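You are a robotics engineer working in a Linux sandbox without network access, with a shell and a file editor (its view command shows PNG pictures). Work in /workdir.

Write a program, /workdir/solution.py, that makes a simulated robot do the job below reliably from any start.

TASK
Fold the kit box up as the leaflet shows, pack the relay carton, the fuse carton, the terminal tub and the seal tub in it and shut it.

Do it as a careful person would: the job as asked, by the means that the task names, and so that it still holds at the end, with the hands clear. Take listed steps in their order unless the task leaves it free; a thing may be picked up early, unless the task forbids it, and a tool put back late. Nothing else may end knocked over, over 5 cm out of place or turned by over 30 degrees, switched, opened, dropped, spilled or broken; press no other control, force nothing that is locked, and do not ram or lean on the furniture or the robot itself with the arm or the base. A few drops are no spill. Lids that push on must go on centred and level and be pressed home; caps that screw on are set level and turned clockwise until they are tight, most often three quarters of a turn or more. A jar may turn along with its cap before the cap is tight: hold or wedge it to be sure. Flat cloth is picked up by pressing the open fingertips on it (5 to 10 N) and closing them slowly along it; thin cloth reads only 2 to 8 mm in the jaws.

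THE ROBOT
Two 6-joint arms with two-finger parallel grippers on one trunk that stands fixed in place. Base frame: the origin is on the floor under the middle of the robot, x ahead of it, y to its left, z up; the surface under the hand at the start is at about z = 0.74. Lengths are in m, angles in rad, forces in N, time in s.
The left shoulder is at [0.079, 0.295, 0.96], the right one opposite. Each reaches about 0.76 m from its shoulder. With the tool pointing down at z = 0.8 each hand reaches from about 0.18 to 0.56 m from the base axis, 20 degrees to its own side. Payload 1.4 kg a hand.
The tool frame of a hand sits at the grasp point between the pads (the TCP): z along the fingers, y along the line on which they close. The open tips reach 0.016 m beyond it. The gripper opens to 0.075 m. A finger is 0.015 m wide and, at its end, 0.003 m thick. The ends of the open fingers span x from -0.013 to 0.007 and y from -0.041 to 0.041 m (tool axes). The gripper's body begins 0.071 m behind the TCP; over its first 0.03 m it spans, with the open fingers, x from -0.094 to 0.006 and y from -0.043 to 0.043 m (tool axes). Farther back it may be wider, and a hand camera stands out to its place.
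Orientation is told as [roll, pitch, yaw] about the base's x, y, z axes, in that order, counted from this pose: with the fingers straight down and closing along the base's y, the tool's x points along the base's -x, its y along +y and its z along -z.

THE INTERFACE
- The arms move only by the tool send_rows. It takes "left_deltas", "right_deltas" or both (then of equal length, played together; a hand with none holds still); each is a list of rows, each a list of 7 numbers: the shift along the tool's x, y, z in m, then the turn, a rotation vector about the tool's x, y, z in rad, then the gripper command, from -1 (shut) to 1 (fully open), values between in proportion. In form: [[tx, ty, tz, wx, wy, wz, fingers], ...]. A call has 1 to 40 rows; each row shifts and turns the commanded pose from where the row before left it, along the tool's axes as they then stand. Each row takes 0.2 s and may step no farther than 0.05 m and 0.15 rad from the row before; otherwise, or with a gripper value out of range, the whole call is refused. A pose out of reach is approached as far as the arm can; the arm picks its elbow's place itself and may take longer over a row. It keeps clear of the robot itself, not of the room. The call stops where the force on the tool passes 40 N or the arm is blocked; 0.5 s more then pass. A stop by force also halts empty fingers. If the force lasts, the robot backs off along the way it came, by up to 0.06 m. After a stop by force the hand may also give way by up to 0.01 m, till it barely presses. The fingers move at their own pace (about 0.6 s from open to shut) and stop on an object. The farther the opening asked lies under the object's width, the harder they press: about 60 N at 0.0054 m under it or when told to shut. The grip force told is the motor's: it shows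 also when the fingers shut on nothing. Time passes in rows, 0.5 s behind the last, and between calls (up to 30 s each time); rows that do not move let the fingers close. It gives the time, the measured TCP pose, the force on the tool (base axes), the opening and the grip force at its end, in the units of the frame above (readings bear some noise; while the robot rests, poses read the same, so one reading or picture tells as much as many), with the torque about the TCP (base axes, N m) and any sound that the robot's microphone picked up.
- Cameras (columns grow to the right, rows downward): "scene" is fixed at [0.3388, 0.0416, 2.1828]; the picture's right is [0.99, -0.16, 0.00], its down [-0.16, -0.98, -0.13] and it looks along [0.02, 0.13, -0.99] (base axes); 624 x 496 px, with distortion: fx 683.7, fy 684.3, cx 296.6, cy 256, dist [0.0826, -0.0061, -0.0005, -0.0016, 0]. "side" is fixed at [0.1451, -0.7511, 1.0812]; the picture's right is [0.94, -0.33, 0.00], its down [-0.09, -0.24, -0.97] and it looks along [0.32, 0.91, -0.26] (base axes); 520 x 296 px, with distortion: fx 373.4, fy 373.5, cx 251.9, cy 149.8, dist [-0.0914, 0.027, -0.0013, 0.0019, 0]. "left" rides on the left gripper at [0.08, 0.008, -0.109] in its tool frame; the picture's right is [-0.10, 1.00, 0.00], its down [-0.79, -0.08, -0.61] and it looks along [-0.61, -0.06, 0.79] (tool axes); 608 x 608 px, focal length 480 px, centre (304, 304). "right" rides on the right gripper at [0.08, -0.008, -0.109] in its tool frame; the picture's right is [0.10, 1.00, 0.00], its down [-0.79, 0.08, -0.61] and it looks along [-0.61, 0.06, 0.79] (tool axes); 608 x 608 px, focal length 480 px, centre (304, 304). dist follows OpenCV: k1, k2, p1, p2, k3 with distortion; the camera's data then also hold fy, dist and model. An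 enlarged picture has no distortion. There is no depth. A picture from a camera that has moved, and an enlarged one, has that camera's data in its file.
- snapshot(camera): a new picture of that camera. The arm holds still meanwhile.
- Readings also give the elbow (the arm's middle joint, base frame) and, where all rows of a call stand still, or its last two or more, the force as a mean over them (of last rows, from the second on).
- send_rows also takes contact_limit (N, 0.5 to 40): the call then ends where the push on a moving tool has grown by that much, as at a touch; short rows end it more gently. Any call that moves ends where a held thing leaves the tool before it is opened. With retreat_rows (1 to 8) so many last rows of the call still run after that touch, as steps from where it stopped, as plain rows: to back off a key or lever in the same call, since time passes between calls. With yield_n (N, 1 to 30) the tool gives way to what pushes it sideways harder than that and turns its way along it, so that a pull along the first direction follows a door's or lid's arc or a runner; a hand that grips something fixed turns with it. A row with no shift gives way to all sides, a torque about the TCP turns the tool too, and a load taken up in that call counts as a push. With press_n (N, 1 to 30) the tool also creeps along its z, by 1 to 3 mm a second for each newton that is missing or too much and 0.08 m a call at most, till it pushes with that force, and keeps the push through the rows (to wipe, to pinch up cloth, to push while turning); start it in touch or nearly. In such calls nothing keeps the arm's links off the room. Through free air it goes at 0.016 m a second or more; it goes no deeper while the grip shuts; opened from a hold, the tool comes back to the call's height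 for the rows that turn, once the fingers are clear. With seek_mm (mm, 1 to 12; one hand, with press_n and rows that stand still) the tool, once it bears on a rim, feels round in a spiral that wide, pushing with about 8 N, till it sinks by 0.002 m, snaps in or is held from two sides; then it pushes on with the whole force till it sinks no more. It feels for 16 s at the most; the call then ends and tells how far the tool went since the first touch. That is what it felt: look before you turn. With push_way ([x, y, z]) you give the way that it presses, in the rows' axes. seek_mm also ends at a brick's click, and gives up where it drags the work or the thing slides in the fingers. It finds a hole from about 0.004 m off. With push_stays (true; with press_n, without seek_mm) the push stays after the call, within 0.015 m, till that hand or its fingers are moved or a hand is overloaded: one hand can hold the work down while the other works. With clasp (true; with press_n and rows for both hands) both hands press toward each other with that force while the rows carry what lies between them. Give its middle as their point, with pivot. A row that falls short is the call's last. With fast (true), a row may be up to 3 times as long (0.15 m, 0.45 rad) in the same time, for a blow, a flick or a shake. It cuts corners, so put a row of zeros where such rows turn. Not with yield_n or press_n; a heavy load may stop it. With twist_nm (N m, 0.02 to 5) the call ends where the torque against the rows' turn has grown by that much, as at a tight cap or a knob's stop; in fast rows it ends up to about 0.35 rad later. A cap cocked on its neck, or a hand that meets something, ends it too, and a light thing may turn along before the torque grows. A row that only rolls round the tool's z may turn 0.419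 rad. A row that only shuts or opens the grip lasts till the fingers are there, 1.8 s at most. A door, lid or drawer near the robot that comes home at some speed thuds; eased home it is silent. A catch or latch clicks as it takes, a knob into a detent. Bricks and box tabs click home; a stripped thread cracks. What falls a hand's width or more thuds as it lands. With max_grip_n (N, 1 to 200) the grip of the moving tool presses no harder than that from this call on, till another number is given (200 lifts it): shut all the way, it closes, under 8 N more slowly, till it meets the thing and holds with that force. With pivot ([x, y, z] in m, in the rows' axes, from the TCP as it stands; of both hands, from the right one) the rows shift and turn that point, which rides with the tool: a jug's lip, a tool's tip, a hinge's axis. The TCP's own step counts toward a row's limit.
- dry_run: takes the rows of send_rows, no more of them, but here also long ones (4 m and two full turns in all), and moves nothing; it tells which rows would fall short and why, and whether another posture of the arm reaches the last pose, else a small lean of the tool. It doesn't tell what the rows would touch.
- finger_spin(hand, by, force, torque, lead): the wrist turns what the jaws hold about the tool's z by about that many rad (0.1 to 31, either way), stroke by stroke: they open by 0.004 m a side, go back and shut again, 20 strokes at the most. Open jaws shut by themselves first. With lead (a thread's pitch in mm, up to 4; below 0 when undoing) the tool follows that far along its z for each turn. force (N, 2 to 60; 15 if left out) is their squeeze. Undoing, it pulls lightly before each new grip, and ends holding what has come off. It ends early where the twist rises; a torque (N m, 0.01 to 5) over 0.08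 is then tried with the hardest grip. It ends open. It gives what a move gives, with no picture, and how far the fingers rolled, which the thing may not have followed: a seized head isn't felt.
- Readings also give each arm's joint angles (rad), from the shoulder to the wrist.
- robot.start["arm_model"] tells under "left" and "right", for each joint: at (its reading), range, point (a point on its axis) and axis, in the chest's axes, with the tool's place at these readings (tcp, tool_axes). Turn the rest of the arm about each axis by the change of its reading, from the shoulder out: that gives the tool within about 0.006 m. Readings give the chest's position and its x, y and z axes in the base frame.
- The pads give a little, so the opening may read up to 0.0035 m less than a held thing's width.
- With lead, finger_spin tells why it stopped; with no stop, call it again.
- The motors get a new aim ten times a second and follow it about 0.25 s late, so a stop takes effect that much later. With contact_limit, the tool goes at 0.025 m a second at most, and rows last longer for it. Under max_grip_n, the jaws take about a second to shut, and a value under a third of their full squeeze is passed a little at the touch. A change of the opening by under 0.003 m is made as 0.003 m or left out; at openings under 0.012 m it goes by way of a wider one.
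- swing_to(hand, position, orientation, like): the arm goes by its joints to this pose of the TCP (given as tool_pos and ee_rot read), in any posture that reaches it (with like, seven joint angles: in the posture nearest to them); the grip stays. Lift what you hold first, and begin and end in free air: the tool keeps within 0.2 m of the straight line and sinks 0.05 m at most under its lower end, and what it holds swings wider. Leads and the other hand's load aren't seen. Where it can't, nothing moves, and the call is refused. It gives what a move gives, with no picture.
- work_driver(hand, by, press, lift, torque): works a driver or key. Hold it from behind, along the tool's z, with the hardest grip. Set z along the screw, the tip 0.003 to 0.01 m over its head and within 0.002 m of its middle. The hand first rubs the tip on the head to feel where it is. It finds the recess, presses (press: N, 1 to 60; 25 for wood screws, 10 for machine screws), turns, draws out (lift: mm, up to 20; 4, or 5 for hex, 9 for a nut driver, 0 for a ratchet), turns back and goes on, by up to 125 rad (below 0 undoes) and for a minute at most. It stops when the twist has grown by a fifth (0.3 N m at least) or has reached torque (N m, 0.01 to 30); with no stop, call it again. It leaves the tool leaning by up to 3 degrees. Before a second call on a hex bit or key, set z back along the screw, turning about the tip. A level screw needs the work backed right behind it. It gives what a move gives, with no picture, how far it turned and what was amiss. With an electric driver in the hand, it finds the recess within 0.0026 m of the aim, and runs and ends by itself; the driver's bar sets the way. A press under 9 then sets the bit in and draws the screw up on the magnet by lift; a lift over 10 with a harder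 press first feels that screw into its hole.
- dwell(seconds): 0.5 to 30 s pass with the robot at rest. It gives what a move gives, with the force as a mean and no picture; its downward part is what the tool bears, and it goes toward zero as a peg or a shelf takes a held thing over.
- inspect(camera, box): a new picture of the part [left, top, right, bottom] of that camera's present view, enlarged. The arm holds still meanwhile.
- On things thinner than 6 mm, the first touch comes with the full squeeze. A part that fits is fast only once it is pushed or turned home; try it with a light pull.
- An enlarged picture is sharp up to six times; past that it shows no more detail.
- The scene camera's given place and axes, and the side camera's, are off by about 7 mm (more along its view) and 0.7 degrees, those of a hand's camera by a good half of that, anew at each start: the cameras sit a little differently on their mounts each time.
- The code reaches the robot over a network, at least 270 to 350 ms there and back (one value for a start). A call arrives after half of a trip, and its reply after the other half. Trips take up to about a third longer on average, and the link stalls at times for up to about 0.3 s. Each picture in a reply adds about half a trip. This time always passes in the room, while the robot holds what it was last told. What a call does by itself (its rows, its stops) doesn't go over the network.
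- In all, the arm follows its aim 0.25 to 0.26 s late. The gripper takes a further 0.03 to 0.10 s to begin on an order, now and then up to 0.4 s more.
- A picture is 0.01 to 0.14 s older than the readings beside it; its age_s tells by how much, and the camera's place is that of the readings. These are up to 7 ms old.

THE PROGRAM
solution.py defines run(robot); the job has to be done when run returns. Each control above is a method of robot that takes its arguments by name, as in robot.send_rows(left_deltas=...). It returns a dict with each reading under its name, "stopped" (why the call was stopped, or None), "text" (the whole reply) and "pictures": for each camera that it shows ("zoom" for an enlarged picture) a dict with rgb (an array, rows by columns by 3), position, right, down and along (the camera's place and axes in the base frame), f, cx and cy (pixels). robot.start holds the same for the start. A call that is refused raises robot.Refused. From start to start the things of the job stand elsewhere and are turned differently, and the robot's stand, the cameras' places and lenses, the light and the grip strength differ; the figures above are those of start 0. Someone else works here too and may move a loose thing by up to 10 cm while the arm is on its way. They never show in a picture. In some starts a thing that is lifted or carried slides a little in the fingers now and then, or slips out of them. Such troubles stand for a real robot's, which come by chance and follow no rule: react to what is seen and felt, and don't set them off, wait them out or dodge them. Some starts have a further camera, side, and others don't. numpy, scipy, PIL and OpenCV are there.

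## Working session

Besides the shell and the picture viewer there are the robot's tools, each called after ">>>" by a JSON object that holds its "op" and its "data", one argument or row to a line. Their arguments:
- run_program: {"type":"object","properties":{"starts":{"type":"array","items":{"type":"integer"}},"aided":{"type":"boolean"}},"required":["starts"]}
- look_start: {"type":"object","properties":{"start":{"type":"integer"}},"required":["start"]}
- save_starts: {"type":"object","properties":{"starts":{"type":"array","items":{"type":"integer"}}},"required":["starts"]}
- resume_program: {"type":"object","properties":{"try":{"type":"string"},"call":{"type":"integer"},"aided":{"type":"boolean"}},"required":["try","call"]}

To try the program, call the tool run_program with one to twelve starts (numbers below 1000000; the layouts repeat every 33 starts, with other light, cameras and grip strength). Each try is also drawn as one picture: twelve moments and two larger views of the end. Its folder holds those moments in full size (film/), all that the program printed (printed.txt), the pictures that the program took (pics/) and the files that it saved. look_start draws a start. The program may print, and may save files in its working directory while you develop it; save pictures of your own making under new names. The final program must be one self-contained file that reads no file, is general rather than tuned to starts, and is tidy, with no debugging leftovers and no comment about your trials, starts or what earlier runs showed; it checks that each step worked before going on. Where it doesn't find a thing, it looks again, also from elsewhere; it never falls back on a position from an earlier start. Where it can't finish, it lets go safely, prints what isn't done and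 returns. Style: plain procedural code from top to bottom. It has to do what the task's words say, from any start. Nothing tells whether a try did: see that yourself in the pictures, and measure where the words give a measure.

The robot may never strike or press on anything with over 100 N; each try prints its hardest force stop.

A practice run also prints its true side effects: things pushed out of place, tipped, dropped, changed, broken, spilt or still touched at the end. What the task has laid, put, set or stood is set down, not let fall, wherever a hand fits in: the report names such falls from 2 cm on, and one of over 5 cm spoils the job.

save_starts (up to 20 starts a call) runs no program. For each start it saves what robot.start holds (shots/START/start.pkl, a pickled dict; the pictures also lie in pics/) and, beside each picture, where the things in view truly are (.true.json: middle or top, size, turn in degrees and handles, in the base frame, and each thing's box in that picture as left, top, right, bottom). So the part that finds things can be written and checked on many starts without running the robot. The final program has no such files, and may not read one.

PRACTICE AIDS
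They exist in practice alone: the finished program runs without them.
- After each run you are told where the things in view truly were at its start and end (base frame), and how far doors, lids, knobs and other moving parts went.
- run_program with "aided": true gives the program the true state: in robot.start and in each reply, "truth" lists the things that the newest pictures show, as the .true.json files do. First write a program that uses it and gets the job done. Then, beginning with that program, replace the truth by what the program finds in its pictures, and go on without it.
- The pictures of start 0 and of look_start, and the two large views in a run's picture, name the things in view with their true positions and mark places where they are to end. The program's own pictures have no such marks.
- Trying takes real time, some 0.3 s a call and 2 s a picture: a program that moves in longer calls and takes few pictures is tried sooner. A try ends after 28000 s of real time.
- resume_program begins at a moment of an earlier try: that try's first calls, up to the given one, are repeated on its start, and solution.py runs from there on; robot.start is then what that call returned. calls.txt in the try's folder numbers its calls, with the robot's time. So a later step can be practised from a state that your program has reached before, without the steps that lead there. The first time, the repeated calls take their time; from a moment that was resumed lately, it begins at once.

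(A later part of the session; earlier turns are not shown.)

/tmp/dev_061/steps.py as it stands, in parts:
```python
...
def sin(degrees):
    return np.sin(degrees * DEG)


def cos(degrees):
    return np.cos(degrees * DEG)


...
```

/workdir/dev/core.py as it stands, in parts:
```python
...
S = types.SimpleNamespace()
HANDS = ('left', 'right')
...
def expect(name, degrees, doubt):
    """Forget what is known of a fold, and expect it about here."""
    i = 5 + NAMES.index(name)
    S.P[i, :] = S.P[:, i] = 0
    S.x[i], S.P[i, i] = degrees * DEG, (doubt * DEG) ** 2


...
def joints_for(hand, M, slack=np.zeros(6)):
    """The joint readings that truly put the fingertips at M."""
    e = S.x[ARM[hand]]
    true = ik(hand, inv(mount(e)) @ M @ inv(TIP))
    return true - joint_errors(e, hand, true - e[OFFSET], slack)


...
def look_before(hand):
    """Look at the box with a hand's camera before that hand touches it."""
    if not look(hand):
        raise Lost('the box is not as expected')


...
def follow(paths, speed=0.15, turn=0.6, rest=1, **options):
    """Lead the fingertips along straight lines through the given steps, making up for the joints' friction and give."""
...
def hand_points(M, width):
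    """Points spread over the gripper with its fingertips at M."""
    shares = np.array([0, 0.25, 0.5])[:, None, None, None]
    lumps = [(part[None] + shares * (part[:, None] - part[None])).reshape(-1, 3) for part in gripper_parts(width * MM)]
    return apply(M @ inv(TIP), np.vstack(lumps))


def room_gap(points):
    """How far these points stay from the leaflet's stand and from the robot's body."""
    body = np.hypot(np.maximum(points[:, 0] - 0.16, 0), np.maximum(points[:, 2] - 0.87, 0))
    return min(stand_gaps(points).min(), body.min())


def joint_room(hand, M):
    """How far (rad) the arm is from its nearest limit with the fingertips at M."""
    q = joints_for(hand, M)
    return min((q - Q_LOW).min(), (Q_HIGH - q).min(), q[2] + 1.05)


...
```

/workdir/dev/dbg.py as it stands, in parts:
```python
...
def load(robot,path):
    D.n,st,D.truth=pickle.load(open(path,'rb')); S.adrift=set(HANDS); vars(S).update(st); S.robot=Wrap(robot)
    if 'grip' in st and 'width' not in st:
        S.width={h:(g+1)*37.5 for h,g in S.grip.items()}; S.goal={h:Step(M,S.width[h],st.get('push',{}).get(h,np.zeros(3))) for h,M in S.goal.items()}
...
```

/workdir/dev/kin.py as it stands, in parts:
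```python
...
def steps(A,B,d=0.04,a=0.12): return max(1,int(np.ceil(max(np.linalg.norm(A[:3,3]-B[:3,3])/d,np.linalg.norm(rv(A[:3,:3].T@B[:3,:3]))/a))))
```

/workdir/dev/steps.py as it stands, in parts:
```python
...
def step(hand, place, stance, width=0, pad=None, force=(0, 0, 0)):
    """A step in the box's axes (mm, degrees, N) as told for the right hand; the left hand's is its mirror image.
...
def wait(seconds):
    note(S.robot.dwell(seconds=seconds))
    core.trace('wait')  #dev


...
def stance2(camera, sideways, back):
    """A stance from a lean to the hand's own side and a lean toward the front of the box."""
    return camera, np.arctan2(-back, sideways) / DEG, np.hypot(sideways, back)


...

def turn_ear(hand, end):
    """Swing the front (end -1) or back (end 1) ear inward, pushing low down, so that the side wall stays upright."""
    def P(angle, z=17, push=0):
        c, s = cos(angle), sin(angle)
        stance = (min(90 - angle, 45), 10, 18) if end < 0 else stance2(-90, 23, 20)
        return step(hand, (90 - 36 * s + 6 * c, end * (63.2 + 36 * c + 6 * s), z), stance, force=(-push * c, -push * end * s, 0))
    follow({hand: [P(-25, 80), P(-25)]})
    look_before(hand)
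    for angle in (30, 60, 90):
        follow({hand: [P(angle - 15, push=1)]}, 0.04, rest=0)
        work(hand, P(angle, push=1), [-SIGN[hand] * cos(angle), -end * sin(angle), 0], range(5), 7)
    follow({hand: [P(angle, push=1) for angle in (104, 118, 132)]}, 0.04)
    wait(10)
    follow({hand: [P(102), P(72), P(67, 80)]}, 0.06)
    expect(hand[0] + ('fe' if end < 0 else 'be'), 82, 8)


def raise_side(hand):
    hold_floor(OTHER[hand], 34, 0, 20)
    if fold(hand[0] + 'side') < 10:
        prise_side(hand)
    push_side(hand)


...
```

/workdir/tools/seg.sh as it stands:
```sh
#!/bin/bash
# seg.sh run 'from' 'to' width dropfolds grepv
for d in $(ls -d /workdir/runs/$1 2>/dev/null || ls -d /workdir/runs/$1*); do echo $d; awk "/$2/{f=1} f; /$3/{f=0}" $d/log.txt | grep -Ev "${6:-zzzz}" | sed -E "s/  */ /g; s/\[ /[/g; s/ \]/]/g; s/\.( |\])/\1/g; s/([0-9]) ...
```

>>> {"op": "resume_program", "data": {
  "try": "076_start56",
  "call": 193,
  "aided": true
}}

```text
start 56: the program ran to its end; ended at 659 s after 96 calls; force stops 0; side effects: none; picture: runs/079_start56/film.png
truly, at the start (base frame, m): kit box middle [0.423, 0.029, 0.741], turned -113.0 degrees; relay carton middle [0.249, 0.201, 0.755], turned -45.0 degrees; kit box inside top [0.424, 0.029, 0.743], turned -113.0 degrees; fuse carton middle [0.412, 0.371, 0.75], turned 13.0 degrees; terminal tub middle [0.438, -0.219, 0.753], turned 116.0 degrees; seal tub middle [0.313, -0.192, 0.751], turned 69.0 degrees; kit box left front ear middle [0.381, 0.164, 0.741], turned to -0.0 degrees (shut 90.0, open 0.0); kit box right front ear middle [0.298, -0.035, 0.741], turned to -0.0 degrees (shut 90.0, open 0.0); kit box right side middle [0.381, -0.07, 0.741], turned to 0.0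 degrees (shut 90.0, open 0.0); kit box left side middle [0.465, 0.129, 0.741], turned to 0.0 degrees (shut 90.0, open 0.0); kit box wall top middle [0.319, 0.073, 0.741], turned to -0.0 degrees (shut 90.0, open 0.0); kit box front wall middle [0.341, 0.064, 0.741], turned to -0.0 degrees (shut 90.0, open 0.0); kit box inner wall middle [0.296, 0.083, 0.741], turned to 0.0 degrees (shut 90.0, open 0.0); kit box right back ear middle [0.462, -0.104, 0.741], turned to 0.0 degrees (shut 90.0, open 0.0); kit box left back ear middle [0.545, 0.095, 0.741], turned to 0.0 degrees (shut 90.0, open 0.0); kit box back wall middle [0.504, -0.005, 0.741], turned to -0.0 degrees (shut 90.0, open 0.0)
truly, at the end (base frame, m): kit box middle [0.446, -0.025, 0.742], turned -94.0 degrees; relay carton middle [0.374, 0.453, 0.755], turned 27.0 degrees; kit box inside top [0.448, -0.025, 0.743], turned -94.0 degrees; fuse carton middle [0.412, 0.371, 0.75], turned 13.0 degrees; terminal tub middle [0.378, -0.446, 0.753], turned -178.0 degrees; seal tub middle [0.419, -0.358, 0.751], turned 123.0 degrees; kit box left side middle [0.452, 0.066, 0.763], turned to 77.2 degrees (shut 90.0, open 0.0); kit box left front ear middle [0.387, 0.044, 0.768], turned to 90.1 degrees (shut 90.0, open 0.0); kit box right side middle [0.44, -0.115, 0.763], turned to 82.1 degrees (shut 90.0, open 0.0); kit box left back ear middle [0.538, 0.052, 0.764], turned to 17.5 degrees (shut 90.0, open 0.0); kit box right back ear middle [0.526, -0.113, 0.764], turned to 18.6 degrees (shut 90.0, open 0.0); kit box right front ear middle [0.378, -0.083, 0.766], turned to 88.8 degrees (shut 90.0, open 0.0); kit box front wall middle [0.358, -0.019, 0.741], turned to -0.0 degrees (shut 90.0, open 0.0); kit box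 back wall middle [0.534, -0.032, 0.741], turned to -0.0 degrees (shut 90.0, open 0.0); kit box wall top middle [0.333, -0.017, 0.742], turned to 0.1 degrees (shut 90.0, open 0.0); kit box inner wall middle [0.309, -0.016, 0.742], turned to 0.2 degrees (shut 90.0, open 0.0)
truly, parts that move: kit box left front ear turns from 90 (shut) to 0 (open) degrees: -0 at the start, -18.2 to 151 on the way, 90.1 at the end; kit box right front ear turns from 90 (shut) to 0 (open) degrees: -0 at the start, -24.9 to 147.6 on the way, 88.8 at the end; kit box right side turns from 90 (shut) to 0 (open) degrees: 0 at the start, 0 to 144.9 on the way, 82.1 at the end; kit box left side turns from 90 (shut) to 0 (open) degrees: 0 at the start, 0 to 142.5 on the way, 77.2 at the end; kit box wall top turns from 90 (shut) to 0 (open) degrees: -0 at the start, -0 to 0.2 on the way, 0.1 at the end; kit box front wall turns from 90 (shut) to 0 (open) degrees: -0 at the start, -0.5 to -0 on the way, -0 at the end; kit box inner wall turns from 90 (shut) to 0 (open) degrees: 0 at the start, 0 to 0.2 on the way, 0.2 at the end; kit box right back ear turns from 90 (shut) to 0 (open) degrees: 0 at the start, -24.8 to 37.2 on the way, 18.6 at the end
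 | rside=82 lside=77 rfe=89 lfe=90 rbe=19 lbe=18 (446 -25 742 y-94 t0)
```

```bash
cd /workdir; for r in 078 079; do tools/seg.sh $r 'look scene' 'zzzzz' 200 'front|top|inner|back|lid|rwing|lwing|flap' 'lift_hand|travel|hold_floor|look.*r[567] |look scene' | sed 's/([-0-9 yt]*)$//' | head -70; done
```

```text
/workdir/runs/078_start57
[159] turn_ear L[-109 89 18] e[1 -3 1] F[0 0 1] w0 | rside=86 lside=88 rfe=-10 rbe=-10 lbe=-14 
[161] turn_ear L[-84 95 18] e[2 -3 1] F[-3 -7 1] w0 | rside=86 lside=88 rfe=-10 rbe=-10 lbe=13 
[162] work L[-79 95 16] e[-2 -1 -0] F[-4 -5 2] w0 | rside=86 lside=89 rfe=-10 rbe=-10 lbe=22 
[163] turn_ear L[-71 92 13] e[-3 -0 -3] F[-2 -2 0] w0 | rside=86 lside=94 rfe=-10 rbe=-10 lbe=36 
[164] work L[-72 92 14] e[-10 6 -2] F[-1 7 0] w0 | rside=86 lside=94 rfe=-10 rbe=-10 lbe=36 
[165] work L[-71 91 13] e[-10 5 -3] F[-2 4 -2] w0 | rside=86 lside=94 rfe=-10 rbe=-10 lbe=37 
[166] work L[-71 91 13] e[-9 4 -3] F[-4 5 -2] w0 | rside=86 lside=94 rfe=-10 rbe=-10 lbe=37 
[167] work L[-71 90 13] e[-9 4 -3] F[-3 10 -1] w0 | rside=86 lside=94 rfe=-10 rbe=-10 lbe=37 
[168] work L[-71 89 13] e[-9 3 -3] F[-5 7 -1] w0 | rside=86 lside=94 rfe=-10 rbe=-10 lbe=37 
[169] turn_ear L[-73 92 14] e[-16 14 -2] F[0 13 -3] w0 | rside=86 lside=94 rfe=-10 rbe=-10 lbe=37 
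[170] work L[-73 90 16] e[-19 21 -0] F[-2 9 -2] w0 | rside=86 lside=94 rfe=-10 rbe=-10 lbe=37 
[171] work L[-73 90 16] e[-19 20 -0] F[-3 9 -2] w0 | rside=86 lside=94 rfe=-10 rbe=-10 lbe=37 
[172] work L[-73 88 16] e[-19 19 -0] F[-3 12 -2] w0 | rside=86 lside=94 rfe=-10 rbe=-10 lbe=37 
[173] work L[-74 87 15] e[-20 18 -1] F[-4 8 -1] w0 | rside=86 lside=94 rfe=-10 rbe=-10 lbe=37 
[174] work L[-75 84 16] e[-21 15 -1] F[-5 9 0] w0 | rside=86 lside=94 rfe=-10 rbe=-10 lbe=37 
[175] turn_ear L[-79 82 21] e[-20 39 4] F[0 11 -2] w0 | rside=86 lside=94 rfe=-10 rbe=-10 lbe=36 
[176] wait | rside=86 lside=94 rfe=-10 rbe=-10 lbe=36 (444 -24 741 y-91 t0) t394 real 607
[177] turn_ear L[-67 85 74] e[-7 2 -5] F[-1 0 -2] w0 | rside=86 lside=88 rfe=-10 rbe=-10 lbe=18 
[178] turn_ear L[-110 -99 14] e[0 -6 -2] F[-1 -1 2] w0 | rside=86 lside=88 rfe=-10 lfe=-13 rbe=-10 lbe=18 
[180] turn_ear L[-83 -96 17] e[3 3 0] F[0 0 0] w0 | rside=86 lside=92 rfe=-10 lfe=18 rbe=-10 lbe=18 
[181] work L[-76 -96 16] e[0 1 -0] F[-3 -2 1] w0 | rside=86 lside=95 rfe=-10 lfe=23 rbe=-10 lbe=18 
[182] turn_ear L[-75 -96 17] e[-6 -3 0] F[-6 -5 3] w0 | rside=86 lside=95 rfe=-10 lfe=25 rbe=-10 lbe=18 
[183] work L[-77 -101 16] e[-15 -15 -0] F[-6 -5 4] w0 | rside=86 lside=95 rfe=-10 lfe=25 rbe=-10 lbe=18 
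[184] work L[-76 -101 16] e[-14 -15 -0] F[-6 -6 3] w0 | rside=86 lside=95 rfe=-10 lfe=26 rbe=-10 lbe=18 
[185] work L[-76 -101 16] e[-14 -14 -0] F[-5 -5 4] w0 | rside=86 lside=95 rfe=-10 lfe=26 rbe=-10 lbe=18 
[186] work L[-75 -100 16] e[-13 -14 -0] F[-7 -7 4] w0 | rside=86 lside=95 rfe=-10 lfe=26 rbe=-10 lbe=18 
[187] work L[-57 -77 20] e[4 8 3] F[-5 -7 0] w0 | rside=86 lside=92 rfe=-10 lfe=77 rbe=-10 lbe=18 
[188] turn_ear L[-57 -79 20] e[-0 -0 3] F[-3 -8 3] w0 | rside=86 lside=92 rfe=-10 lfe=77 rbe=-10 lbe=18 
[189] work L[-55 -76 20] e[-1 -7 3] F[-2 -6 3] w0 | rside=86 lside=92 rfe=-10 lfe=84 rbe=-10 lbe=18 
[190] work L[-54 -75 20] e[-0 -5 3] F[-1 -5 3] w0 | rside=86 lside=92 rfe=-10 lfe=87 rbe=-10 lbe=18 
[191] turn_ear L[-47 -77 22] e[11 -33 5] F[1 -11 2] w0 | rside=86 lside=94 rfe=-10 lfe=94 rbe=-10 lbe=18 
[192] wait | rside=86 lside=94 rfe=-10 lfe=94 rbe=-10 lbe=18 (445 -24 741 y-92 t0) t435 real 674
[193] turn_ear L[-57 -85 78] e[1 -2 -1] F[0 1 -2] w0 | rside=86 lside=87 rfe=-10 lfe=55 rbe=-10 lbe=18 
[197] turn_ears R[70 0 97] e[0 0 -2] F[-2 3 0] w75 | rside=86 lside=87 rfe=-10 lfe=55 rbe=-10 lbe=18 
[198] look right True fit 0.90 n560 r40 c0 [-0 0 -0] box [440 -24] -91 (445 -24 742 y-92 t0) rside=85/86 lside=87/87 rfe=-11/-10 lfe=82/55 rbe=-10/-10 lbe=21/18
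[207] turn_ear R[110 93 15] e[-0 0 -1] F[-1 -1 2] w0 | rside=86 lside=87 lfe=55 rbe=-10 lbe=18 
[209] turn_ear R[84 99 17] e[-1 -0 0] F[3 -5 1] w0 | rside=86 lside=87 lfe=55 rbe=12 lbe=18 
[210] work R[78 97 15] e[0 -0 -1] F[2 -3 3] w0 | rside=88 lside=87 lfe=55 rbe=24 lbe=18 
[211] turn_ear R[70 94 14] e[2 1 -2] F[0 6 -1] w0 | rside=93 lside=87 lfe=55 rbe=36 lbe=18 
[212] work R[70 94 13] e[8 7 -3] F[2 6 -1] w0 | rside=94 lside=87 lfe=55 rbe=37 lbe=18 
[213] work R[70 93 13] e[8 7 -3] F[2 5 -1] w0 | rside=94 lside=87 lfe=55 rbe=37 lbe=18 
[214] work R[70 93 13] e[8 7 -3] F[2 6 -3] w0 | rside=94 lside=87 lfe=55 rbe=37 lbe=18 
[215] work R[70 93 13] e[8 6 -3] F[3 9 -2] w0 | rside=94 lside=87 lfe=55 rbe=37 lbe=18 
[216] work R[69 92 13] e[7 6 -3] F[5 7 -2] w0 | rside=94 lside=87 lfe=55 rbe=37 lbe=18 
[217] turn_ear R[71 94 15] e[14 16 -2] F[1 12 -3] w0 | rside=94 lside=87 lfe=55 rbe=37 lbe=18 
[218] work R[71 93 16] e[17 24 -0] F[2 7 -2] w0 | rside=94 lside=87 lfe=55 rbe=37 lbe=18 
[219] work R[71 92 16] e[17 23 -0] F[3 8 -3] w0 | rside=94 lside=87 lfe=55 rbe=37 lbe=18 
[220] work R[72 91 16] e[18 22 -1] F[2 10 -2] w0 | rside=94 lside=87 lfe=55 rbe=38 lbe=18 
[221] work R[72 90 15] e[18 21 -1] F[4 8 -2] w0 | rside=94 lside=87 lfe=55 rbe=38 lbe=18 
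[222] work R[72 88 16] e[18 19 -1] F[4 8 -1] w0 | rside=94 lside=87 lfe=55 rbe=38 lbe=18 
[223] turn_ear R[78 84 21] e[19 41 4] F[1 10 -4] w0 | rside=94 lside=87 lfe=55 rbe=39 lbe=18 
[224] wait | rside=94 lside=87 lfe=55 rbe=40 lbe=18 (442 -25 741 y-93 t0) t510 real 800
[225] turn_ear R[66 87 76] e[7 4 -3] F[-1 1 -2] w0 | rside=86 lside=87 lfe=55 rbe=20 lbe=18 
[226] turn_ear R[111 -93 15] e[0 -0 -1] F[0 -1 2] w0 | rside=86 lside=87 rfe=-10 lfe=55 rbe=20 lbe=18 
[228] turn_ear R[83 -94 16] e[-2 4 -0] F[4 -2 2] w0 | rside=94 lside=87 rfe=16 lfe=55 rbe=20 lbe=18 
[229] work R[80 -94 16] e[3 3 -0] F[6 -3 2] w0 | rside=96 lside=87 rfe=19 lfe=55 rbe=20 lbe=18 
[230] turn_ear R[80 -94 16] e[12 -1 -0] F[7 -6 4] w0 | rside=96 lside=87 rfe=19 lfe=55 rbe=20 lbe=18 
[231] work R[84 -100 15] e[22 -14 -1] F[7 -5 6] w0 | rside=96 lside=87 rfe=20 lfe=55 rbe=20 lbe=18 
[232] work R[83 -99 16] e[21 -13 -0] F[7 -6 6] w0 | rside=96 lside=87 rfe=20 lfe=55 rbe=20 lbe=18 
[233] work R[83 -99 16] e[21 -13 -0] F[7 -7 5] w0 | rside=96 lside=87 rfe=20 lfe=55 rbe=20 lbe=18 
[234] work R[82 -98 16] e[21 -12 -0] F[7 -9 5] w0 | rside=96 lside=87 rfe=20 lfe=55 rbe=20 lbe=18 
[235] work R[82 -98 16] e[20 -11 -0] F[9 -8 6] w0 | rside=96 lside=87 rfe=21 lfe=55 rbe=20 lbe=18 
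[236] turn_ear R[85 -106 16] e[28 -27 -0] F[6 -6 5] w0 | rside=96 lside=87 rfe=21 lfe=55 rbe=20 lbe=18 
[237] work R[85 -111 18] e[31 -42 1] F[8 -12 8] w0 | rside=96 lside=87 rfe=22 lfe=55 rbe=20 lbe=18 
[238] work R[85 -110 18] e[31 -41 1] F[6 -10 6] w0 | rside=95 lside=87 rfe=22 lfe=55 rbe=20 lbe=18 
[239] work R[85 -109 17] e[31 -40 0] F[4 -9 6] w0 | rside=95 lside=87 rfe=23 lfe=55 rbe=20 lbe=18 
[240] work R[84 -109 18] e[30 -40 1] F[3 -8 7] w0 | rside=95 lside=87 rfe=23 lfe=55 rbe=20 lbe=18 
[241] work R[84 -108 17] e[30 -39 0] F[4 -10 6] w0 | rside=95 lside=87 rfe=24 lfe=55 rbe=20 lbe=18 
[242] turn_ear R[59 -51 20] e[0 -7 3] F[1 -5 2] w0 | rside=89 lside=87 rfe=148 lfe=55 rbe=20 lbe=18 
/workdir/runs/079_start56
[198] turn_ear L[-113 89 15] e[-2 -3 -1] F[-1 0 2] w0 | rside=86 lside=85 rfe=-11 rbe=-11 lbe=-7 
[200] turn_ear L[-86 95 16] e[0 -4 -0] F[-3 -7 1] w0 | rside=86 lside=85 rfe=-11 rbe=-11 lbe=6 
[201] work L[-80 95 15] e[-3 -1 -1] F[-4 -5 1] w0 | rside=86 lside=87 rfe=-11 rbe=-11 lbe=16 
[202] turn_ear L[-73 92 14] e[-4 -0 -2] F[-2 4 0] w0 | rside=86 lside=90 rfe=-11 rbe=-11 lbe=30 
[203] work L[-70 90 13] e[-8 4 -3] F[0 8 -2] w0 | rside=86 lside=94 rfe=-11 rbe=-11 lbe=36 
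[204] work L[-70 90 13] e[-8 3 -3] F[-2 6 -2] w0 | rside=86 lside=94 rfe=-11 rbe=-11 lbe=36 
[205] work L[-69 89 13] e[-8 3 -3] F[-3 9 -3] w0 | rside=86 lside=94 rfe=-11 rbe=-11 lbe=36 
[206] turn_ear L[-71 90 14] e[-14 11 -2] F[-1 11 -2] w0 | rside=86 lside=94 rfe=-11 rbe=-11 lbe=36 
[207] work L[-72 88 16] e[-18 19 -0] F[-2 10 -2] w0 | rside=86 lside=94 rfe=-11 rbe=-11 lbe=36 
[208] work L[-72 87 16] e[-18 18 -0] F[-3 8 -1] w0 | rside=86 lside=94 rfe=-11 rbe=-11 lbe=36 
[209] work L[-72 85 16] e[-18 16 -0] F[-3 10 -1] w0 | rside=86 lside=94 rfe=-11 rbe=-11 lbe=36 
[210] work L[-72 84 16] e[-18 15 -0] F[-3 9 -1] w0 | rside=86 lside=94 rfe=-11 rbe=-11 lbe=36 
[211] work L[-73 83 16] e[-19 14 -0] F[-3 9 -2] w0 | rside=86 lside=94 rfe=-11 rbe=-11 lbe=36 
[212] turn_ear L[-78 79 21] e[-19 36 4] F[0 10 -3] w0 | rside=86 lside=94 rfe=-11 rbe=-11 lbe=35 
[213] wait | rside=86 lside=94 rfe=-11 rbe=-11 lbe=35 (448 -25 741 y-92 t0) t476 real 564
[214] turn_ear L[-68 84 73] e[-9 1 -6] F[-1 -1 -2] w0 | rside=86 lside=85 rfe=-11 rbe=-11 lbe=18 
[215] turn_ear L[-113 -98 14] e[-2 -4 -2] F[0 0 2] w0 | rside=86 lside=85 rfe=-11 lfe=-7 rbe=-11 lbe=18 
[217] turn_ear L[-85 -97 16] e[1 1 -0] F[-2 -2 2] w0 | rside=86 lside=91 rfe=-11 lfe=13 rbe=-11 lbe=18 
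[218] work L[-79 -96 16] e[-1 1 -1] F[-2 -2 0] w0 | rside=86 lside=95 rfe=-11 lfe=18 rbe=-11 lbe=18 
[219] turn_ear L[-76 -95 15] e[-8 -2 -1] F[-4 -4 2] w0 | rside=86 lside=95 rfe=-11 lfe=21 rbe=-11 lbe=18 
[220] work L[-79 -100 15] e[-17 -14 -1] F[-5 -5 4] w0 | rside=86 lside=95 rfe=-11 lfe=22 rbe=-11 lbe=18 
[221] work L[-79 -100 15] e[-17 -14 -1] F[-6 -6 5] w0 | rside=86 lside=95 rfe=-11 lfe=22 rbe=-11 lbe=18 
[222] work L[-78 -100 15] e[-16 -13 -1] F[-7 -7 4] w0 | rside=86 lside=96 rfe=-11 lfe=22 rbe=-11 lbe=18 
[223] work L[-78 -99 15] e[-16 -13 -1] F[-6 -9 4] w0 | rside=86 lside=96 rfe=-11 lfe=22 rbe=-11 lbe=18 
[224] work L[-77 -98 15] e[-15 -12 -1] F[-7 -8 3] w0 | rside=86 lside=96 rfe=-11 lfe=23 rbe=-11 lbe=18 
[225] turn_ear L[-80 -105 16] e[-23 -26 -0] F[-4 -5 4] w0 | rside=86 lside=95 rfe=-11 lfe=23 rbe=-11 lbe=18 
[226] work L[-80 -110 17] e[-26 -41 0] F[-5 -9 6] w0 | rside=86 lside=95 rfe=-11 lfe=24 rbe=-11 lbe=18 
[227] work L[-80 -109 17] e[-26 -40 0] F[-5 -10 5] w0 | rside=86 lside=95 rfe=-11 lfe=24 rbe=-11 lbe=18 
[228] work L[-79 -109 17] e[-25 -39 0] F[-4 -10 6] w0 | rside=86 lside=95 rfe=-11 lfe=24 rbe=-11 lbe=18 
[229] work L[-79 -108 17] e[-25 -39 0] F[-4 -10 6] w0 | rside=86 lside=95 rfe=-11 lfe=25 rbe=-11 lbe=18 
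[230] work L[-79 -107 17] e[-25 -38 0] F[-3 -11 5] w0 | rside=86 lside=95 rfe=-11 lfe=25 rbe=-11 lbe=18 
[231] turn_ear L[-59 -54 20] e[0 -10 3] F[-1 -7 3] w0 | rside=86 lside=92 rfe=-11 lfe=148 rbe=-11 lbe=18 
[232] wait | rside=86 lside=91 rfe=-11 lfe=151 rbe=-11 lbe=18 (448 -25 741 y-92 t0) t521 real 661
[233] turn_ear L[-61 -83 78] e[-2 -0 -1] F[0 0 -1] w0 | rside=86 lside=77 rfe=-11 lfe=90 rbe=-11 lbe=18 
[237] turn_ears R[70 -0 97] e[0 -0 -2] F[-2 4 0] w75 | rside=86 lside=77 rfe=-11 lfe=90 rbe=-11 lbe=18 
[238] look right True fit 0.92 n565 r40 c0 [0 0 0] box [439 -22] -92 (448 -25 742 y-92 t0) rside=85/86 lside=80/77 rfe=-12/-11 lfe=82/90 rbe=-11/-11 lbe=18/18
[247] turn_ear R[110 91 18] e[0 -1 1] F[0 -1 2] w0 | rside=86 lside=77 lfe=90 rbe=-11 lbe=18 
[249] turn_ear R[86 95 16] e[-0 -4 -0] F[4 -8 1] w0 | rside=86 lside=77 lfe=90 rbe=9 lbe=18 
[250] work R[79 94 16] e[2 -2 -0] F[2 -2 1] w0 | rside=86 lside=77 lfe=90 rbe=22 lbe=18 
[251] turn_ear R[73 92 15] e[4 -0 -1] F[1 6 -2] w0 | rside=92 lside=77 lfe=90 rbe=33 lbe=18 
[252] work R[71 91 13] e[10 4 -3] F[2 7 1] w0 | rside=94 lside=77 lfe=90 rbe=37 lbe=18 
[253] work R[71 90 13] e[9 4 -3] F[2 5 -2] w0 | rside=94 lside=77 lfe=90 rbe=37 lbe=18 
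[254] work R[71 90 13] e[9 4 -3] F[3 9 -2] w0 | rside=94 lside=77 lfe=90 rbe=37 lbe=18 
[255] work R[71 90 13] e[9 3 -3] F[4 8 -2] w0 | rside=94 lside=77 lfe=90 rbe=37 lbe=18 
[256] work R[71 89 13] e[9 3 -3] F[4 10 -2] w0 | rside=94 lside=77 lfe=90 rbe=37 lbe=18 
[257] turn_ear R[72 92 14] e[15 14 -2] F[2 9 -2] w0 | rside=94 lside=77 lfe=90 rbe=37 lbe=18 
[258] work R[73 89 16] e[19 20 -0] F[2 9 -2] w0 | rside=94 lside=77 lfe=90 rbe=37 lbe=18 
[259] work R[73 89 17] e[19 19 -0] F[3 10 -2] w0 | rside=94 lside=77 lfe=90 rbe=37 lbe=18 
[260] work R[73 88 17] e[19 19 0] F[3 11 -3] w0 | rside=94 lside=77 lfe=90 rbe=37 lbe=18 
[261] work R[74 86 16] e[20 16 -0] F[4 10 -2] w0 | rside=94 lside=77 lfe=90 rbe=37 lbe=18 
[262] work R[74 85 17] e[20 16 -0] F[4 10 -1] w0 | rside=94 lside=77 lfe=90 rbe=37 lbe=18 
[263] turn_ear R[79 80 22] e[20 37 5] F[2 10 -2] w0 | rside=94 lside=77 lfe=90 rbe=36 lbe=18 
[264] wait | rside=94 lside=77 lfe=90 rbe=37 lbe=18 (445 -26 741 y-94 t0) t596 real 776
[265] turn_ear R[68 84 75] e[9 1 -4] F[0 0 -1] w0 | rside=86 lside=77 lfe=90 rbe=19 lbe=18 
[266] turn_ear R[113 -94 16] e[3 -1 -1] F[-1 0 3] w0 | rside=86 lside=77 rfe=-11 lfe=90 rbe=19 lbe=18 
[268] turn_ear R[85 -97 18] e[-1 2 1] F[3 -4 2] w0 | rside=91 lside=77 rfe=14 lfe=90 rbe=19 lbe=18 
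[269] work R[78 -95 17] e[0 2 0] F[4 -4 1] w0 | rside=96 lside=77 rfe=19 lfe=90 rbe=19 lbe=18 
[270] turn_ear R[78 -95 17] e[9 -2 0] F[4 -2 3] w0 | rside=96 lside=77 rfe=20 lfe=90 rbe=19 lbe=18 
[271] work R[81 -102 17] e[20 -15 0] F[7 -5 4] w0 | rside=96 lside=77 rfe=20 lfe=90 rbe=19 lbe=18 
[272] work R[80 -101 17] e[19 -15 0] F[6 -6 5] w0 | rside=96 lside=77 rfe=20 lfe=90 rbe=19 lbe=18 
[273] work R[80 -101 17] e[18 -14 0] F[6 -5 5] w0 | rside=96 lside=77 rfe=20 lfe=90 rbe=19 lbe=18 
[274] work R[80 -100 17] e[18 -14 0] F[7 -7 4] w0 | rside=96 lside=77 rfe=20 lfe=90 rbe=19 lbe=18 
[275] work R[79 -100 17] e[17 -13 0] F[6 -7 5] w0 | rside=97 lside=77 rfe=21 lfe=90 rbe=19 lbe=18 
[276] turn_ear R[82 -107 17] e[25 -28 0] F[7 -9 6] w0 | rside=96 lside=77 rfe=21 lfe=90 rbe=19 lbe=18 
[277] work R[82 -112 19] e[28 -43 2] F[5 -8 6] w0 | rside=96 lside=77 rfe=22 lfe=90 rbe=19 lbe=18 
[278] work R[81 -111 18] e[27 -41 1] F[6 -11 7] w0 | rside=96 lside=77 rfe=22 lfe=90 rbe=19 lbe=18 
[279] work R[81 -110 18] e[27 -41 1] F[4 -11 6] w0 | rside=96 lside=77 rfe=22 lfe=90 rbe=19 lbe=18 
[280] work R[81 -110 18] e[27 -41 1] F[5 -10 6] w0 | rside=96 lside=77 rfe=22 lfe=90 rbe=19 lbe=18 
[281] work R[80 -109 18] e[26 -40 1] F[4 -12 6] w0 | rside=96 lside=77 rfe=23 lfe=90 rbe=19 lbe=18 
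```

```bash
cd /workdir; python - <<'EOF'
s=open('dev/steps.py').read()
old=s[s.index('def turn_ear(hand, end'):s.index('def raise_side')]
new='''def turn_ear(hand, end):
    """Swing the front (end -1) or back (end 1) ear inward; a back ear is pushed low down at first, or it digs into the floor."""
    def P(angle, rise=0, push=0):
        c, s, low = cos(angle), sin(angle), np.interp(angle, (55, 105), (1, 0)) * (end > 0)
        stance = (min(90 - angle, 45), 10, 18) if end < 0 else stance2(-90, 15 + 21 * low, np.interp(angle, (20, 60), (16, 13)))
        radius = 36 + 2 * low
        place = 90 - radius * s + 6 * c, end * (63.2 + radius * c + 6 * s), 22 - 7 * low + rise
        return step(hand, place, stance, force=(-push * c, -push * end * s, 0))
    follow({hand: [P(-25, 60), P(-25)]})
    look_before(hand)
    follow({hand: [P(angle, push=1) for angle in np.linspace(0, 132, 10)]}, 0.04, 0.3)
    wait(10)
    follow({hand: [P(102), P(72), P(67, 60)]}, 0.06)
    expect(hand[0] + ('fe' if end < 0 else 'be'), 82, 8)


'''
s=s.replace(old,new)
open('dev/steps.py','w').write(s)
EOF
cat > /tmp/t1.py <<'EOF'
import sys,pickle; sys.path.insert(0,'/workdir/dev')
import steps
from steps import *
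np.set_printoptions(precision=2,suppress=True,linewidth=200)
def f(paths,*a,**k):
    for h,p in paths.items(): print(h,np.array([joints_for(h,s.pose)[2] for s in p]),'room %.2f'%min(joint_room(h,s.pose) for s in p),'gap %.0f'%min(1000*room_gap(hand_points(s.pose,0)) for s in p))
steps.follow=f; steps.look_before=steps.wait=lambda *a:0
for run in ('076_start57','076_start54'):
  st=pickle.load(open('/workdir/runs/%s/ck_make_ready.pkl'%run,'rb'))[1]; vars(S).update(st)
  for h in HANDS: turn_ear(h,1)
EOF
python /tmp/t1.py
```

```text
left [-0.58 -0.53] room 0.47 gap 43
left [-0.61 -0.63 -0.66 -0.68 -0.69 -0.7  -0.71 -0.73 -0.64 -0.54] room 0.32 gap 49
left [-0.73 -0.7  -0.79] room 0.26 gap 98
right [-0.13 -0.09] room 0.92 gap 234
right [-0.14 -0.16 -0.17 -0.18 -0.19 -0.19 -0.19 -0.21 -0.15 -0.09] room 0.84 gap 193
right [-0.21 -0.19 -0.24] room 0.81 gap 211
left [-0.4  -0.35] room 0.65 gap 7
left [-0.43 -0.45 -0.48 -0.51 -0.53 -0.56 -0.6  -0.65 -0.57 -0.48] room 0.40 gap 8
left [-0.64 -0.56 -0.62] room 0.41 gap 58
right [0.55 0.59] room 0.89 gap 114
right [0.57 0.57 0.57 0.56 0.57 0.57 0.58 0.57 0.61 0.65] room 0.83 gap 93
right [0.57 0.57 0.52] room 0.91 gap 111
```

>>> {"op": "resume_program", "data": {
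  "try": "076_start57",
  "call": 154,
  "aided": true
}}

```text
start 57: the program ran to its end; ended at 503 s after 42 calls; force stops 0; side effects: none; picture: runs/080_start57/film.png
truly, at the start (base frame, m): kit box middle [0.393, 0.037, 0.741], turned -81.0 degrees; relay carton middle [0.569, 0.239, 0.755], turned -139.0 degrees; kit box inside top [0.395, 0.038, 0.743], turned -81.0 degrees; fuse carton middle [0.562, 0.323, 0.75], turned -135.0 degrees; terminal tub middle [0.363, -0.221, 0.753], turned -41.0 degrees; seal tub middle [0.435, -0.215, 0.751], turned 36.0 degrees; kit box right front ear middle [0.321, -0.084, 0.741], turned to -0.0 degrees (shut 90.0, open 0.0); kit box right side middle [0.411, -0.069, 0.741], turned to 0.0 degrees (shut 90.0, open 0.0); kit box front wall middle [0.306, 0.023, 0.741], turned to -0.0 degrees (shut 90.0, open 0.0); kit box wall top middle [0.281, 0.019, 0.741], turned to -0.0 degrees (shut 90.0, open 0.0); kit box inner wall middle [0.257, 0.015, 0.741], turned to -0.0 degrees (shut 90.0, open 0.0); kit box right back ear middle [0.497, -0.055, 0.741], turned to 0.0 degrees (shut 90.0, open 0.0); kit box back wall middle [0.48, 0.052, 0.741], turned to -0.0 degrees (shut 90.0, open 0.0); kit box left front ear middle [0.286, 0.129, 0.741], turned to -0.0 degrees (shut 90.0, open 0.0); kit box left side middle [0.375, 0.144, 0.741], turned to 0.0 degrees (shut 90.0, open 0.0); kit box right lid wing middle [0.58, -0.031, 0.741], turned to 0.0 degrees (shut 90.0, open 0.0)
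truly, at the end (base frame, m): kit box middle [0.446, -0.025, 0.742], turned -93.0 degrees; relay carton middle [0.411, 0.346, 0.755], turned -172.0 degrees; kit box inside top [0.448, -0.025, 0.743], turned -93.0 degrees; fuse carton middle [0.562, 0.323, 0.75], turned -135.0 degrees; terminal tub middle [0.415, -0.3, 0.753], turned -54.0 degrees; seal tub middle [0.45, -0.37, 0.751], turned 115.0 degrees; kit box left side middle [0.45, 0.063, 0.763], turned to 86.1 degrees (shut 90.0, open 0.0); kit box left front ear middle [0.384, 0.039, 0.765], turned to 85.5 degrees (shut 90.0, open 0.0); kit box left back ear middle [0.512, 0.036, 0.765], turned to 90.8 degrees (shut 90.0, open 0.0); kit box right side middle [0.442, -0.113, 0.763], turned to 85.5 degrees (shut 90.0, open 0.0); kit box right back ear middle [0.507, -0.091, 0.765], turned to 89.7 degrees (shut 90.0, open 0.0); kit box right front ear middle [0.379, -0.083, 0.765], turned to 87.9 degrees (shut 90.0, open 0.0); kit box front wall middle [0.358, -0.021, 0.742], turned to 0.0 degrees (shut 90.0, open 0.0); kit box back wall middle [0.534, -0.029, 0.742], turned to 0.0 degrees (shut 90.0, open 0.0); kit box wall top middle [0.333, -0.02, 0.742], turned to 0.0 degrees (shut 90.0, open 0.0); kit box inner wall middle [0.309, -0.019, 0.742], turned to -0.0 degrees (shut 90.0, open 0.0)
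truly, parts that move: kit box right front ear turns from 90 (shut) to 0 (open) degrees: -0 at the start, -9.7 to 147.1 on the way, 87.9 at the end; kit box right side turns from 90 (shut) to 0 (open) degrees: 0 at the start, 0 to 89.6 on the way, 85.5 at the end; kit box front wall turns from 90 (shut) to 0 (open) degrees: -0 at the start, -0 to -0 on the way, 0 at the end; kit box wall top turns from 90 (shut) to 0 (open) degrees: -0 at the start, -0 to -0 on the way, 0 at the end; kit box inner wall turns from 90 (shut) to 0 (open) degrees: -0 at the start, -0 to -0 on the way, -0 at the end; kit box right back ear turns from 90 (shut) to 0 (open) degrees: 0 at the start, -9.6 to 152.1 on the way, 89.7 at the end; kit box back wall turns from 90 (shut) to 0 (open) degrees: -0 at the start, -0 to -0 on the way, 0 at the end; kit box left front ear turns from 90 (shut) to 0 (open) degrees: -0 at the start, -13.5 to 143.3 on the way, 85.5 at the end
 | rside=86 lside=86 rfe=88 lfe=86 rbe=90 lbe=91 (446 -25 742 y-93 t0)
```

>>> {"op": "resume_program", "data": {
  "try": "076_start56",
  "call": 193,
  "aided": true
}}

```text
start 56: the program ran to its end; ended at 588 s after 42 calls; force stops 0; side effects: none; picture: runs/081_start56/film.png
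truly, at the start (base frame, m): kit box middle [0.423, 0.029, 0.741], turned -113.0 degrees; relay carton middle [0.249, 0.201, 0.755], turned -45.0 degrees; kit box inside top [0.424, 0.029, 0.743], turned -113.0 degrees; fuse carton middle [0.412, 0.371, 0.75], turned 13.0 degrees; terminal tub middle [0.438, -0.219, 0.753], turned 116.0 degrees; seal tub middle [0.313, -0.192, 0.751], turned 69.0 degrees; kit box left front ear middle [0.381, 0.164, 0.741], turned to -0.0 degrees (shut 90.0, open 0.0); kit box right front ear middle [0.298, -0.035, 0.741], turned to -0.0 degrees (shut 90.0, open 0.0); kit box right side middle [0.381, -0.07, 0.741], turned to 0.0 degrees (shut 90.0, open 0.0); kit box left side middle [0.465, 0.129, 0.741], turned to 0.0 degrees (shut 90.0, open 0.0); kit box wall top middle [0.319, 0.073, 0.741], turned to -0.0 degrees (shut 90.0, open 0.0); kit box front wall middle [0.341, 0.064, 0.741], turned to -0.0 degrees (shut 90.0, open 0.0); kit box inner wall middle [0.296, 0.083, 0.741], turned to 0.0 degrees (shut 90.0, open 0.0); kit box right back ear middle [0.462, -0.104, 0.741], turned to 0.0 degrees (shut 90.0, open 0.0); kit box left back ear middle [0.545, 0.095, 0.741], turned to 0.0 degrees (shut 90.0, open 0.0); kit box back wall middle [0.504, -0.005, 0.741], turned to -0.0 degrees (shut 90.0, open 0.0)
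truly, at the end (base frame, m): kit box middle [0.45, -0.025, 0.742], turned -93.0 degrees; relay carton middle [0.374, 0.453, 0.755], turned 27.0 degrees; kit box inside top [0.452, -0.025, 0.743], turned -93.0 degrees; fuse carton middle [0.412, 0.371, 0.75], turned 13.0 degrees; terminal tub middle [0.378, -0.446, 0.753], turned -178.0 degrees; seal tub middle [0.419, -0.358, 0.751], turned 123.0 degrees; kit box left side middle [0.455, 0.064, 0.763], turned to 81.1 degrees (shut 90.0, open 0.0); kit box left front ear middle [0.39, 0.041, 0.767], turned to 87.8 degrees (shut 90.0, open 0.0); kit box left back ear middle [0.516, 0.036, 0.766], turned to 92.2 degrees (shut 90.0, open 0.0); kit box right side middle [0.444, -0.113, 0.763], turned to 85.4 degrees (shut 90.0, open 0.0); kit box right back ear middle [0.509, -0.093, 0.765], turned to 90.8 degrees (shut 90.0, open 0.0); kit box right front ear middle [0.381, -0.083, 0.765], turned to 84.7 degrees (shut 90.0, open 0.0); kit box front wall middle [0.362, -0.02, 0.742], turned to 0.0 degrees (shut 90.0, open 0.0); kit box back wall middle [0.538, -0.031, 0.742], turned to 0.0 degrees (shut 90.0, open 0.0); kit box wall top middle [0.337, -0.019, 0.742], turned to 0.0 degrees (shut 90.0, open 0.0); kit box inner wall middle [0.312, -0.017, 0.742], turned to 0.0 degrees (shut 90.0, open 0.0)
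truly, parts that move: kit box left front ear turns from 90 (shut) to 0 (open) degrees: -0 at the start, -6.6 to 147.3 on the way, 87.8 at the end; kit box right front ear turns from 90 (shut) to 0 (open) degrees: -0 at the start, -11.1 to 142.1 on the way, 84.7 at the end; kit box right side turns from 90 (shut) to 0 (open) degrees: 0 at the start, 0 to 87.9 on the way, 85.4 at the end; kit box left side turns from 90 (shut) to 0 (open) degrees: 0 at the start, 0 to 86.3 on the way, 81.1 at the end; kit box wall top turns from 90 (shut) to 0 (open) degrees: -0 at the start, -0 to -0 on the way, 0 at the end; kit box front wall turns from 90 (shut) to 0 (open) degrees: -0 at the start, -0 to -0 on the way, 0 at the end; kit box inner wall turns from 90 (shut) to 0 (open) degrees: 0 at the start, 0 to 0 on the way, 0 at the end; kit box right back ear turns from 90 (shut) to 0 (open) degrees: 0 at the start, -11.1 to 153.9 on the way, 90.8 at the end
 | rside=85 lside=81 rfe=85 lfe=88 rbe=91 lbe=92 (450 -25 742 y-93 t0)
```

```bash
cd /workdir; for r in 080 081; do tools/seg.sh $r 'look scene' 'zzzzz' 200 'front|top|inner|back|lid|rwing|lwing|flap' 'lift_hand|travel|hold_floor|look' | sed 's/([-0-9 yt]*)$//' | head -70; done
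```

```text
/workdir/runs/080_start57
[159] turn_ear L[-111 92 16] e[-0 -2 1] F[1 -2 1] w0 | rside=86 lside=88 rfe=-10 rbe=-10 lbe=-14 
[161] turn_ear L[-64 51 23] e[-5 7 1] F[3 9 0] w0 | rside=86 lside=91 rfe=-10 lfe=-14 rbe=-10 lbe=154 
[162] wait | rside=86 lside=89 rfe=-10 lfe=-14 rbe=-10 lbe=153 (446 -24 741 y-92 t0) t376 real 39
[163] turn_ear L[-57 82 70] e[0 -0 -5] F[2 1 -2] w0 | rside=86 lside=86 rfe=-10 rbe=-10 lbe=91 
[164] turn_ear L[-110 -98 18] e[0 -4 -3] F[-1 0 2] w0 | rside=86 lside=86 rfe=-10 lfe=-13 rbe=-10 lbe=91 
[166] turn_ear L[-59 -48 23] e[-0 -4 1] F[-1 -3 2] w0 | rside=86 lside=88 rfe=-10 lfe=142 rbe=-10 lbe=91 
[167] wait | rside=86 lside=88 rfe=-10 lfe=143 rbe=-10 lbe=91 (446 -24 741 y-92 t0) t404 real 86
[168] turn_ear L[-59 -84 79] e[0 -1 -2] F[-1 -1 -2] w0 | rside=86 lside=86 rfe=-10 lfe=86 rbe=-10 lbe=91 
[172] turn_ears R[71 1 99] e[1 1 -0] F[-1 3 0] w75 | rside=86 lside=86 rfe=-10 lfe=86 rbe=-10 lbe=91 
[182] turn_ear R[109 96 15] e[-2 1 0] F[0 0 2] w0 | rside=86 lside=86 lfe=86 rbe=-10 lbe=91 
[184] turn_ear R[64 49 21] e[4 5 -0] F[-2 5 0] w0 | rside=87 lside=86 rfe=-10 lfe=86 rbe=152 lbe=91 
[185] wait | rside=86 lside=86 rfe=-10 lfe=86 rbe=151 lbe=91 (446 -24 741 y-93 t0) t457 real 162
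[186] turn_ear R[57 84 71] e[-0 0 -5] F[-1 -1 -2] w0 | rside=84 lside=86 lfe=86 rbe=90 lbe=91 
[187] turn_ear R[111 -91 19] e[0 1 -2] F[0 0 2] w0 | rside=84 lside=86 rfe=-9 lfe=86 rbe=90 lbe=91 
[189] turn_ear R[61 -47 22] e[2 -4 0] F[2 -5 2] w0 | rside=90 lside=86 rfe=145 lfe=86 rbe=90 lbe=91 
[190] wait | rside=89 lside=86 rfe=147 lfe=86 rbe=90 lbe=91 (446 -25 741 y-93 t0) t486 real 218
[191] turn_ear R[58 -80 82] e[-0 2 0] F[0 3 -2] w0 | rside=86 lside=86 rfe=88 lfe=86 rbe=90 lbe=91 
[195] turn_ears L[-66 -3 96] e[3 -3 -3] F[2 4 0] w75 | rside=86 lside=86 rfe=88 lfe=86 rbe=90 lbe=91 
/workdir/runs/081_start56
[198] turn_ear L[-114 92 14] e[-2 -3 -1] F[-1 1 2] w0 | rside=86 lside=85 rfe=-11 rbe=-11 lbe=-7 
[200] turn_ear L[-66 50 22] e[-7 7 0] F[1 5 0] w0 | rside=86 lside=86 rfe=-11 lfe=-7 rbe=-11 lbe=158 
[201] wait | rside=86 lside=84 rfe=-11 lfe=-7 rbe=-11 lbe=156 (450 -25 741 y-93 t0) t461 real 47
[202] turn_ear L[-59 82 74] e[-1 -1 -2] F[3 7 -1] w0 | rside=86 lside=82 rfe=-11 rbe=-11 lbe=92 
[203] turn_ear L[-112 -95 21] e[-2 -1 -0] F[-1 0 2] w0 | rside=86 lside=82 rfe=-11 lfe=-7 rbe=-11 lbe=92 
[205] turn_ear L[-62 -45 24] e[-3 -2 2] F[-1 -5 1] w0 | rside=86 lside=86 rfe=-11 lfe=146 rbe=-11 lbe=92 
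[206] wait | rside=86 lside=86 rfe=-11 lfe=147 rbe=-11 lbe=92 (450 -25 741 y-93 t0) t490 real 109
[207] turn_ear L[-61 -82 80] e[-2 0 -1] F[-1 -1 -2] w0 | rside=86 lside=81 rfe=-11 lfe=88 rbe=-11 lbe=92 
[211] turn_ears R[71 -0 98] e[1 -0 -2] F[-2 3 0] w75 | rside=86 lside=81 rfe=-11 lfe=88 rbe=-11 lbe=92 
[221] turn_ear R[110 96 16] e[-0 1 1] F[0 0 1] w0 | rside=86 lside=81 lfe=88 rbe=-11 lbe=92 
[223] turn_ear R[64 48 21] e[4 4 -0] F[-2 6 -1] w0 | rside=86 lside=81 rfe=-11 lfe=88 rbe=154 lbe=92 
[224] wait | rside=84 lside=81 rfe=-11 lfe=88 rbe=152 lbe=92 (450 -25 741 y-94 t0) t542 real 195
[225] turn_ear R[58 81 72] e[0 -2 -4] F[0 1 -2] w0 | rside=83 lside=81 lfe=88 rbe=91 lbe=92 
[226] turn_ear R[109 -95 21] e[-0 -2 -0] F[0 1 1] w0 | rside=83 lside=81 rfe=-11 lfe=88 rbe=91 lbe=92 
[228] turn_ear R[60 -49 23] e[1 -5 1] F[1 -3 2] w0 | rside=88 lside=81 rfe=140 lfe=88 rbe=91 lbe=92 
[229] wait | rside=88 lside=81 rfe=142 lfe=88 rbe=91 lbe=92 (450 -25 741 y-93 t0) t570 real 242
[230] turn_ear R[60 -82 81] e[0 -0 -0] F[0 1 -2] w0 | rside=85 lside=81 rfe=85 lfe=88 rbe=91 lbe=92 
[234] turn_ears L[-72 -1 96] e[-2 -1 -3] F[2 4 0] w75 | rside=85 lside=81 rfe=85 lfe=88 rbe=91 lbe=92 
```

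```bash
cd /workdir; cat > /tmp/t1.py <<'EOF'
import sys,pickle,glob; sys.path.insert(0,'/workdir/dev')
import steps
from steps import *
np.set_printoptions(precision=2,suppress=True,linewidth=200)
for p in sorted(glob.glob('/workdir/runs/07[016]*/ck_make_ready.pkl')):
  st=pickle.load(open(p,'rb'))[1]; vars(S).update(st)
  out=[]
  for side,back in ((15,13),(24,16),(30,16),(30,19),(36,16)):
    out.append(min(room_gap(hand_points(step('left',(90-38*sin(a)+6*cos(a),63.2+38*cos(a)+6*sin(a),15),stance2(-90,side,back)).pose,0)) for a in (-25,0))*1000)
  if min(out)<35: print(p[14:26],S.x[[0,1,5]],np.round(out))
EOF
python /tmp/t1.py; grep -n "out of reach" runs/076_start54/log.txt runs/076_start61/log.txt | cut -c1-250
```

```text
070_start1/c [ 0.38 -0.13 -1.76] [32. 28. 22. 28. 17.]
070_start11/ [ 0.4  -0.07 -1.74] [34. 34. 29. 35. 24.]
070_start15/ [ 0.38 -0.12 -1.77] [25. 15.  7. 12.  0.]
070_start4/c [ 0.38 -0.13 -1.8 ] [19. 15.  9. 13.  1.]
071_start1/c [ 0.38 -0.13 -1.78] [29. 26. 18. 23. 11.]
071_start63/ [ 0.38 -0.13 -1.79] [28. 18. 10. 15.  3.]
071_start7/c [ 0.44 -0.03 -1.59] [23. 10.  1.  4.  0.]
076_start52/ [ 0.44 -0.03 -1.64] [8. 1. 0. 2. 0.]
076_start54/ [ 0.37 -0.15 -1.84] [25. 18. 12. 18.  7.]
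076_start55/ [ 0.38 -0.13 -1.79] [38. 32. 25. 29. 17.]
076_start61/ [ 0.39 -0.1  -1.74] [49. 46. 40. 46. 34.]
runs/076_start54/log.txt:217:[227] TEXT ["right hand out of reach, approached as far as the arm can: row 22 (row 22: the arm would meet the robot's body; short by 0.003 m and 0.0 rad)"]
runs/076_start54/log.txt:220:[229] TEXT ["right hand out of reach, approached as far as the arm can: row 1 (row 1: the arm would meet the robot's body; short by 0.008 m and 0.0 rad)"]
runs/076_start61/log.txt:295:[304] TEXT ['left hand out of reach, approached as far as the arm can: row 4 (row 4: joint 3, 4 at its end (1 is at the shoulder); short by 0.006 m and 0.0 rad)']
```

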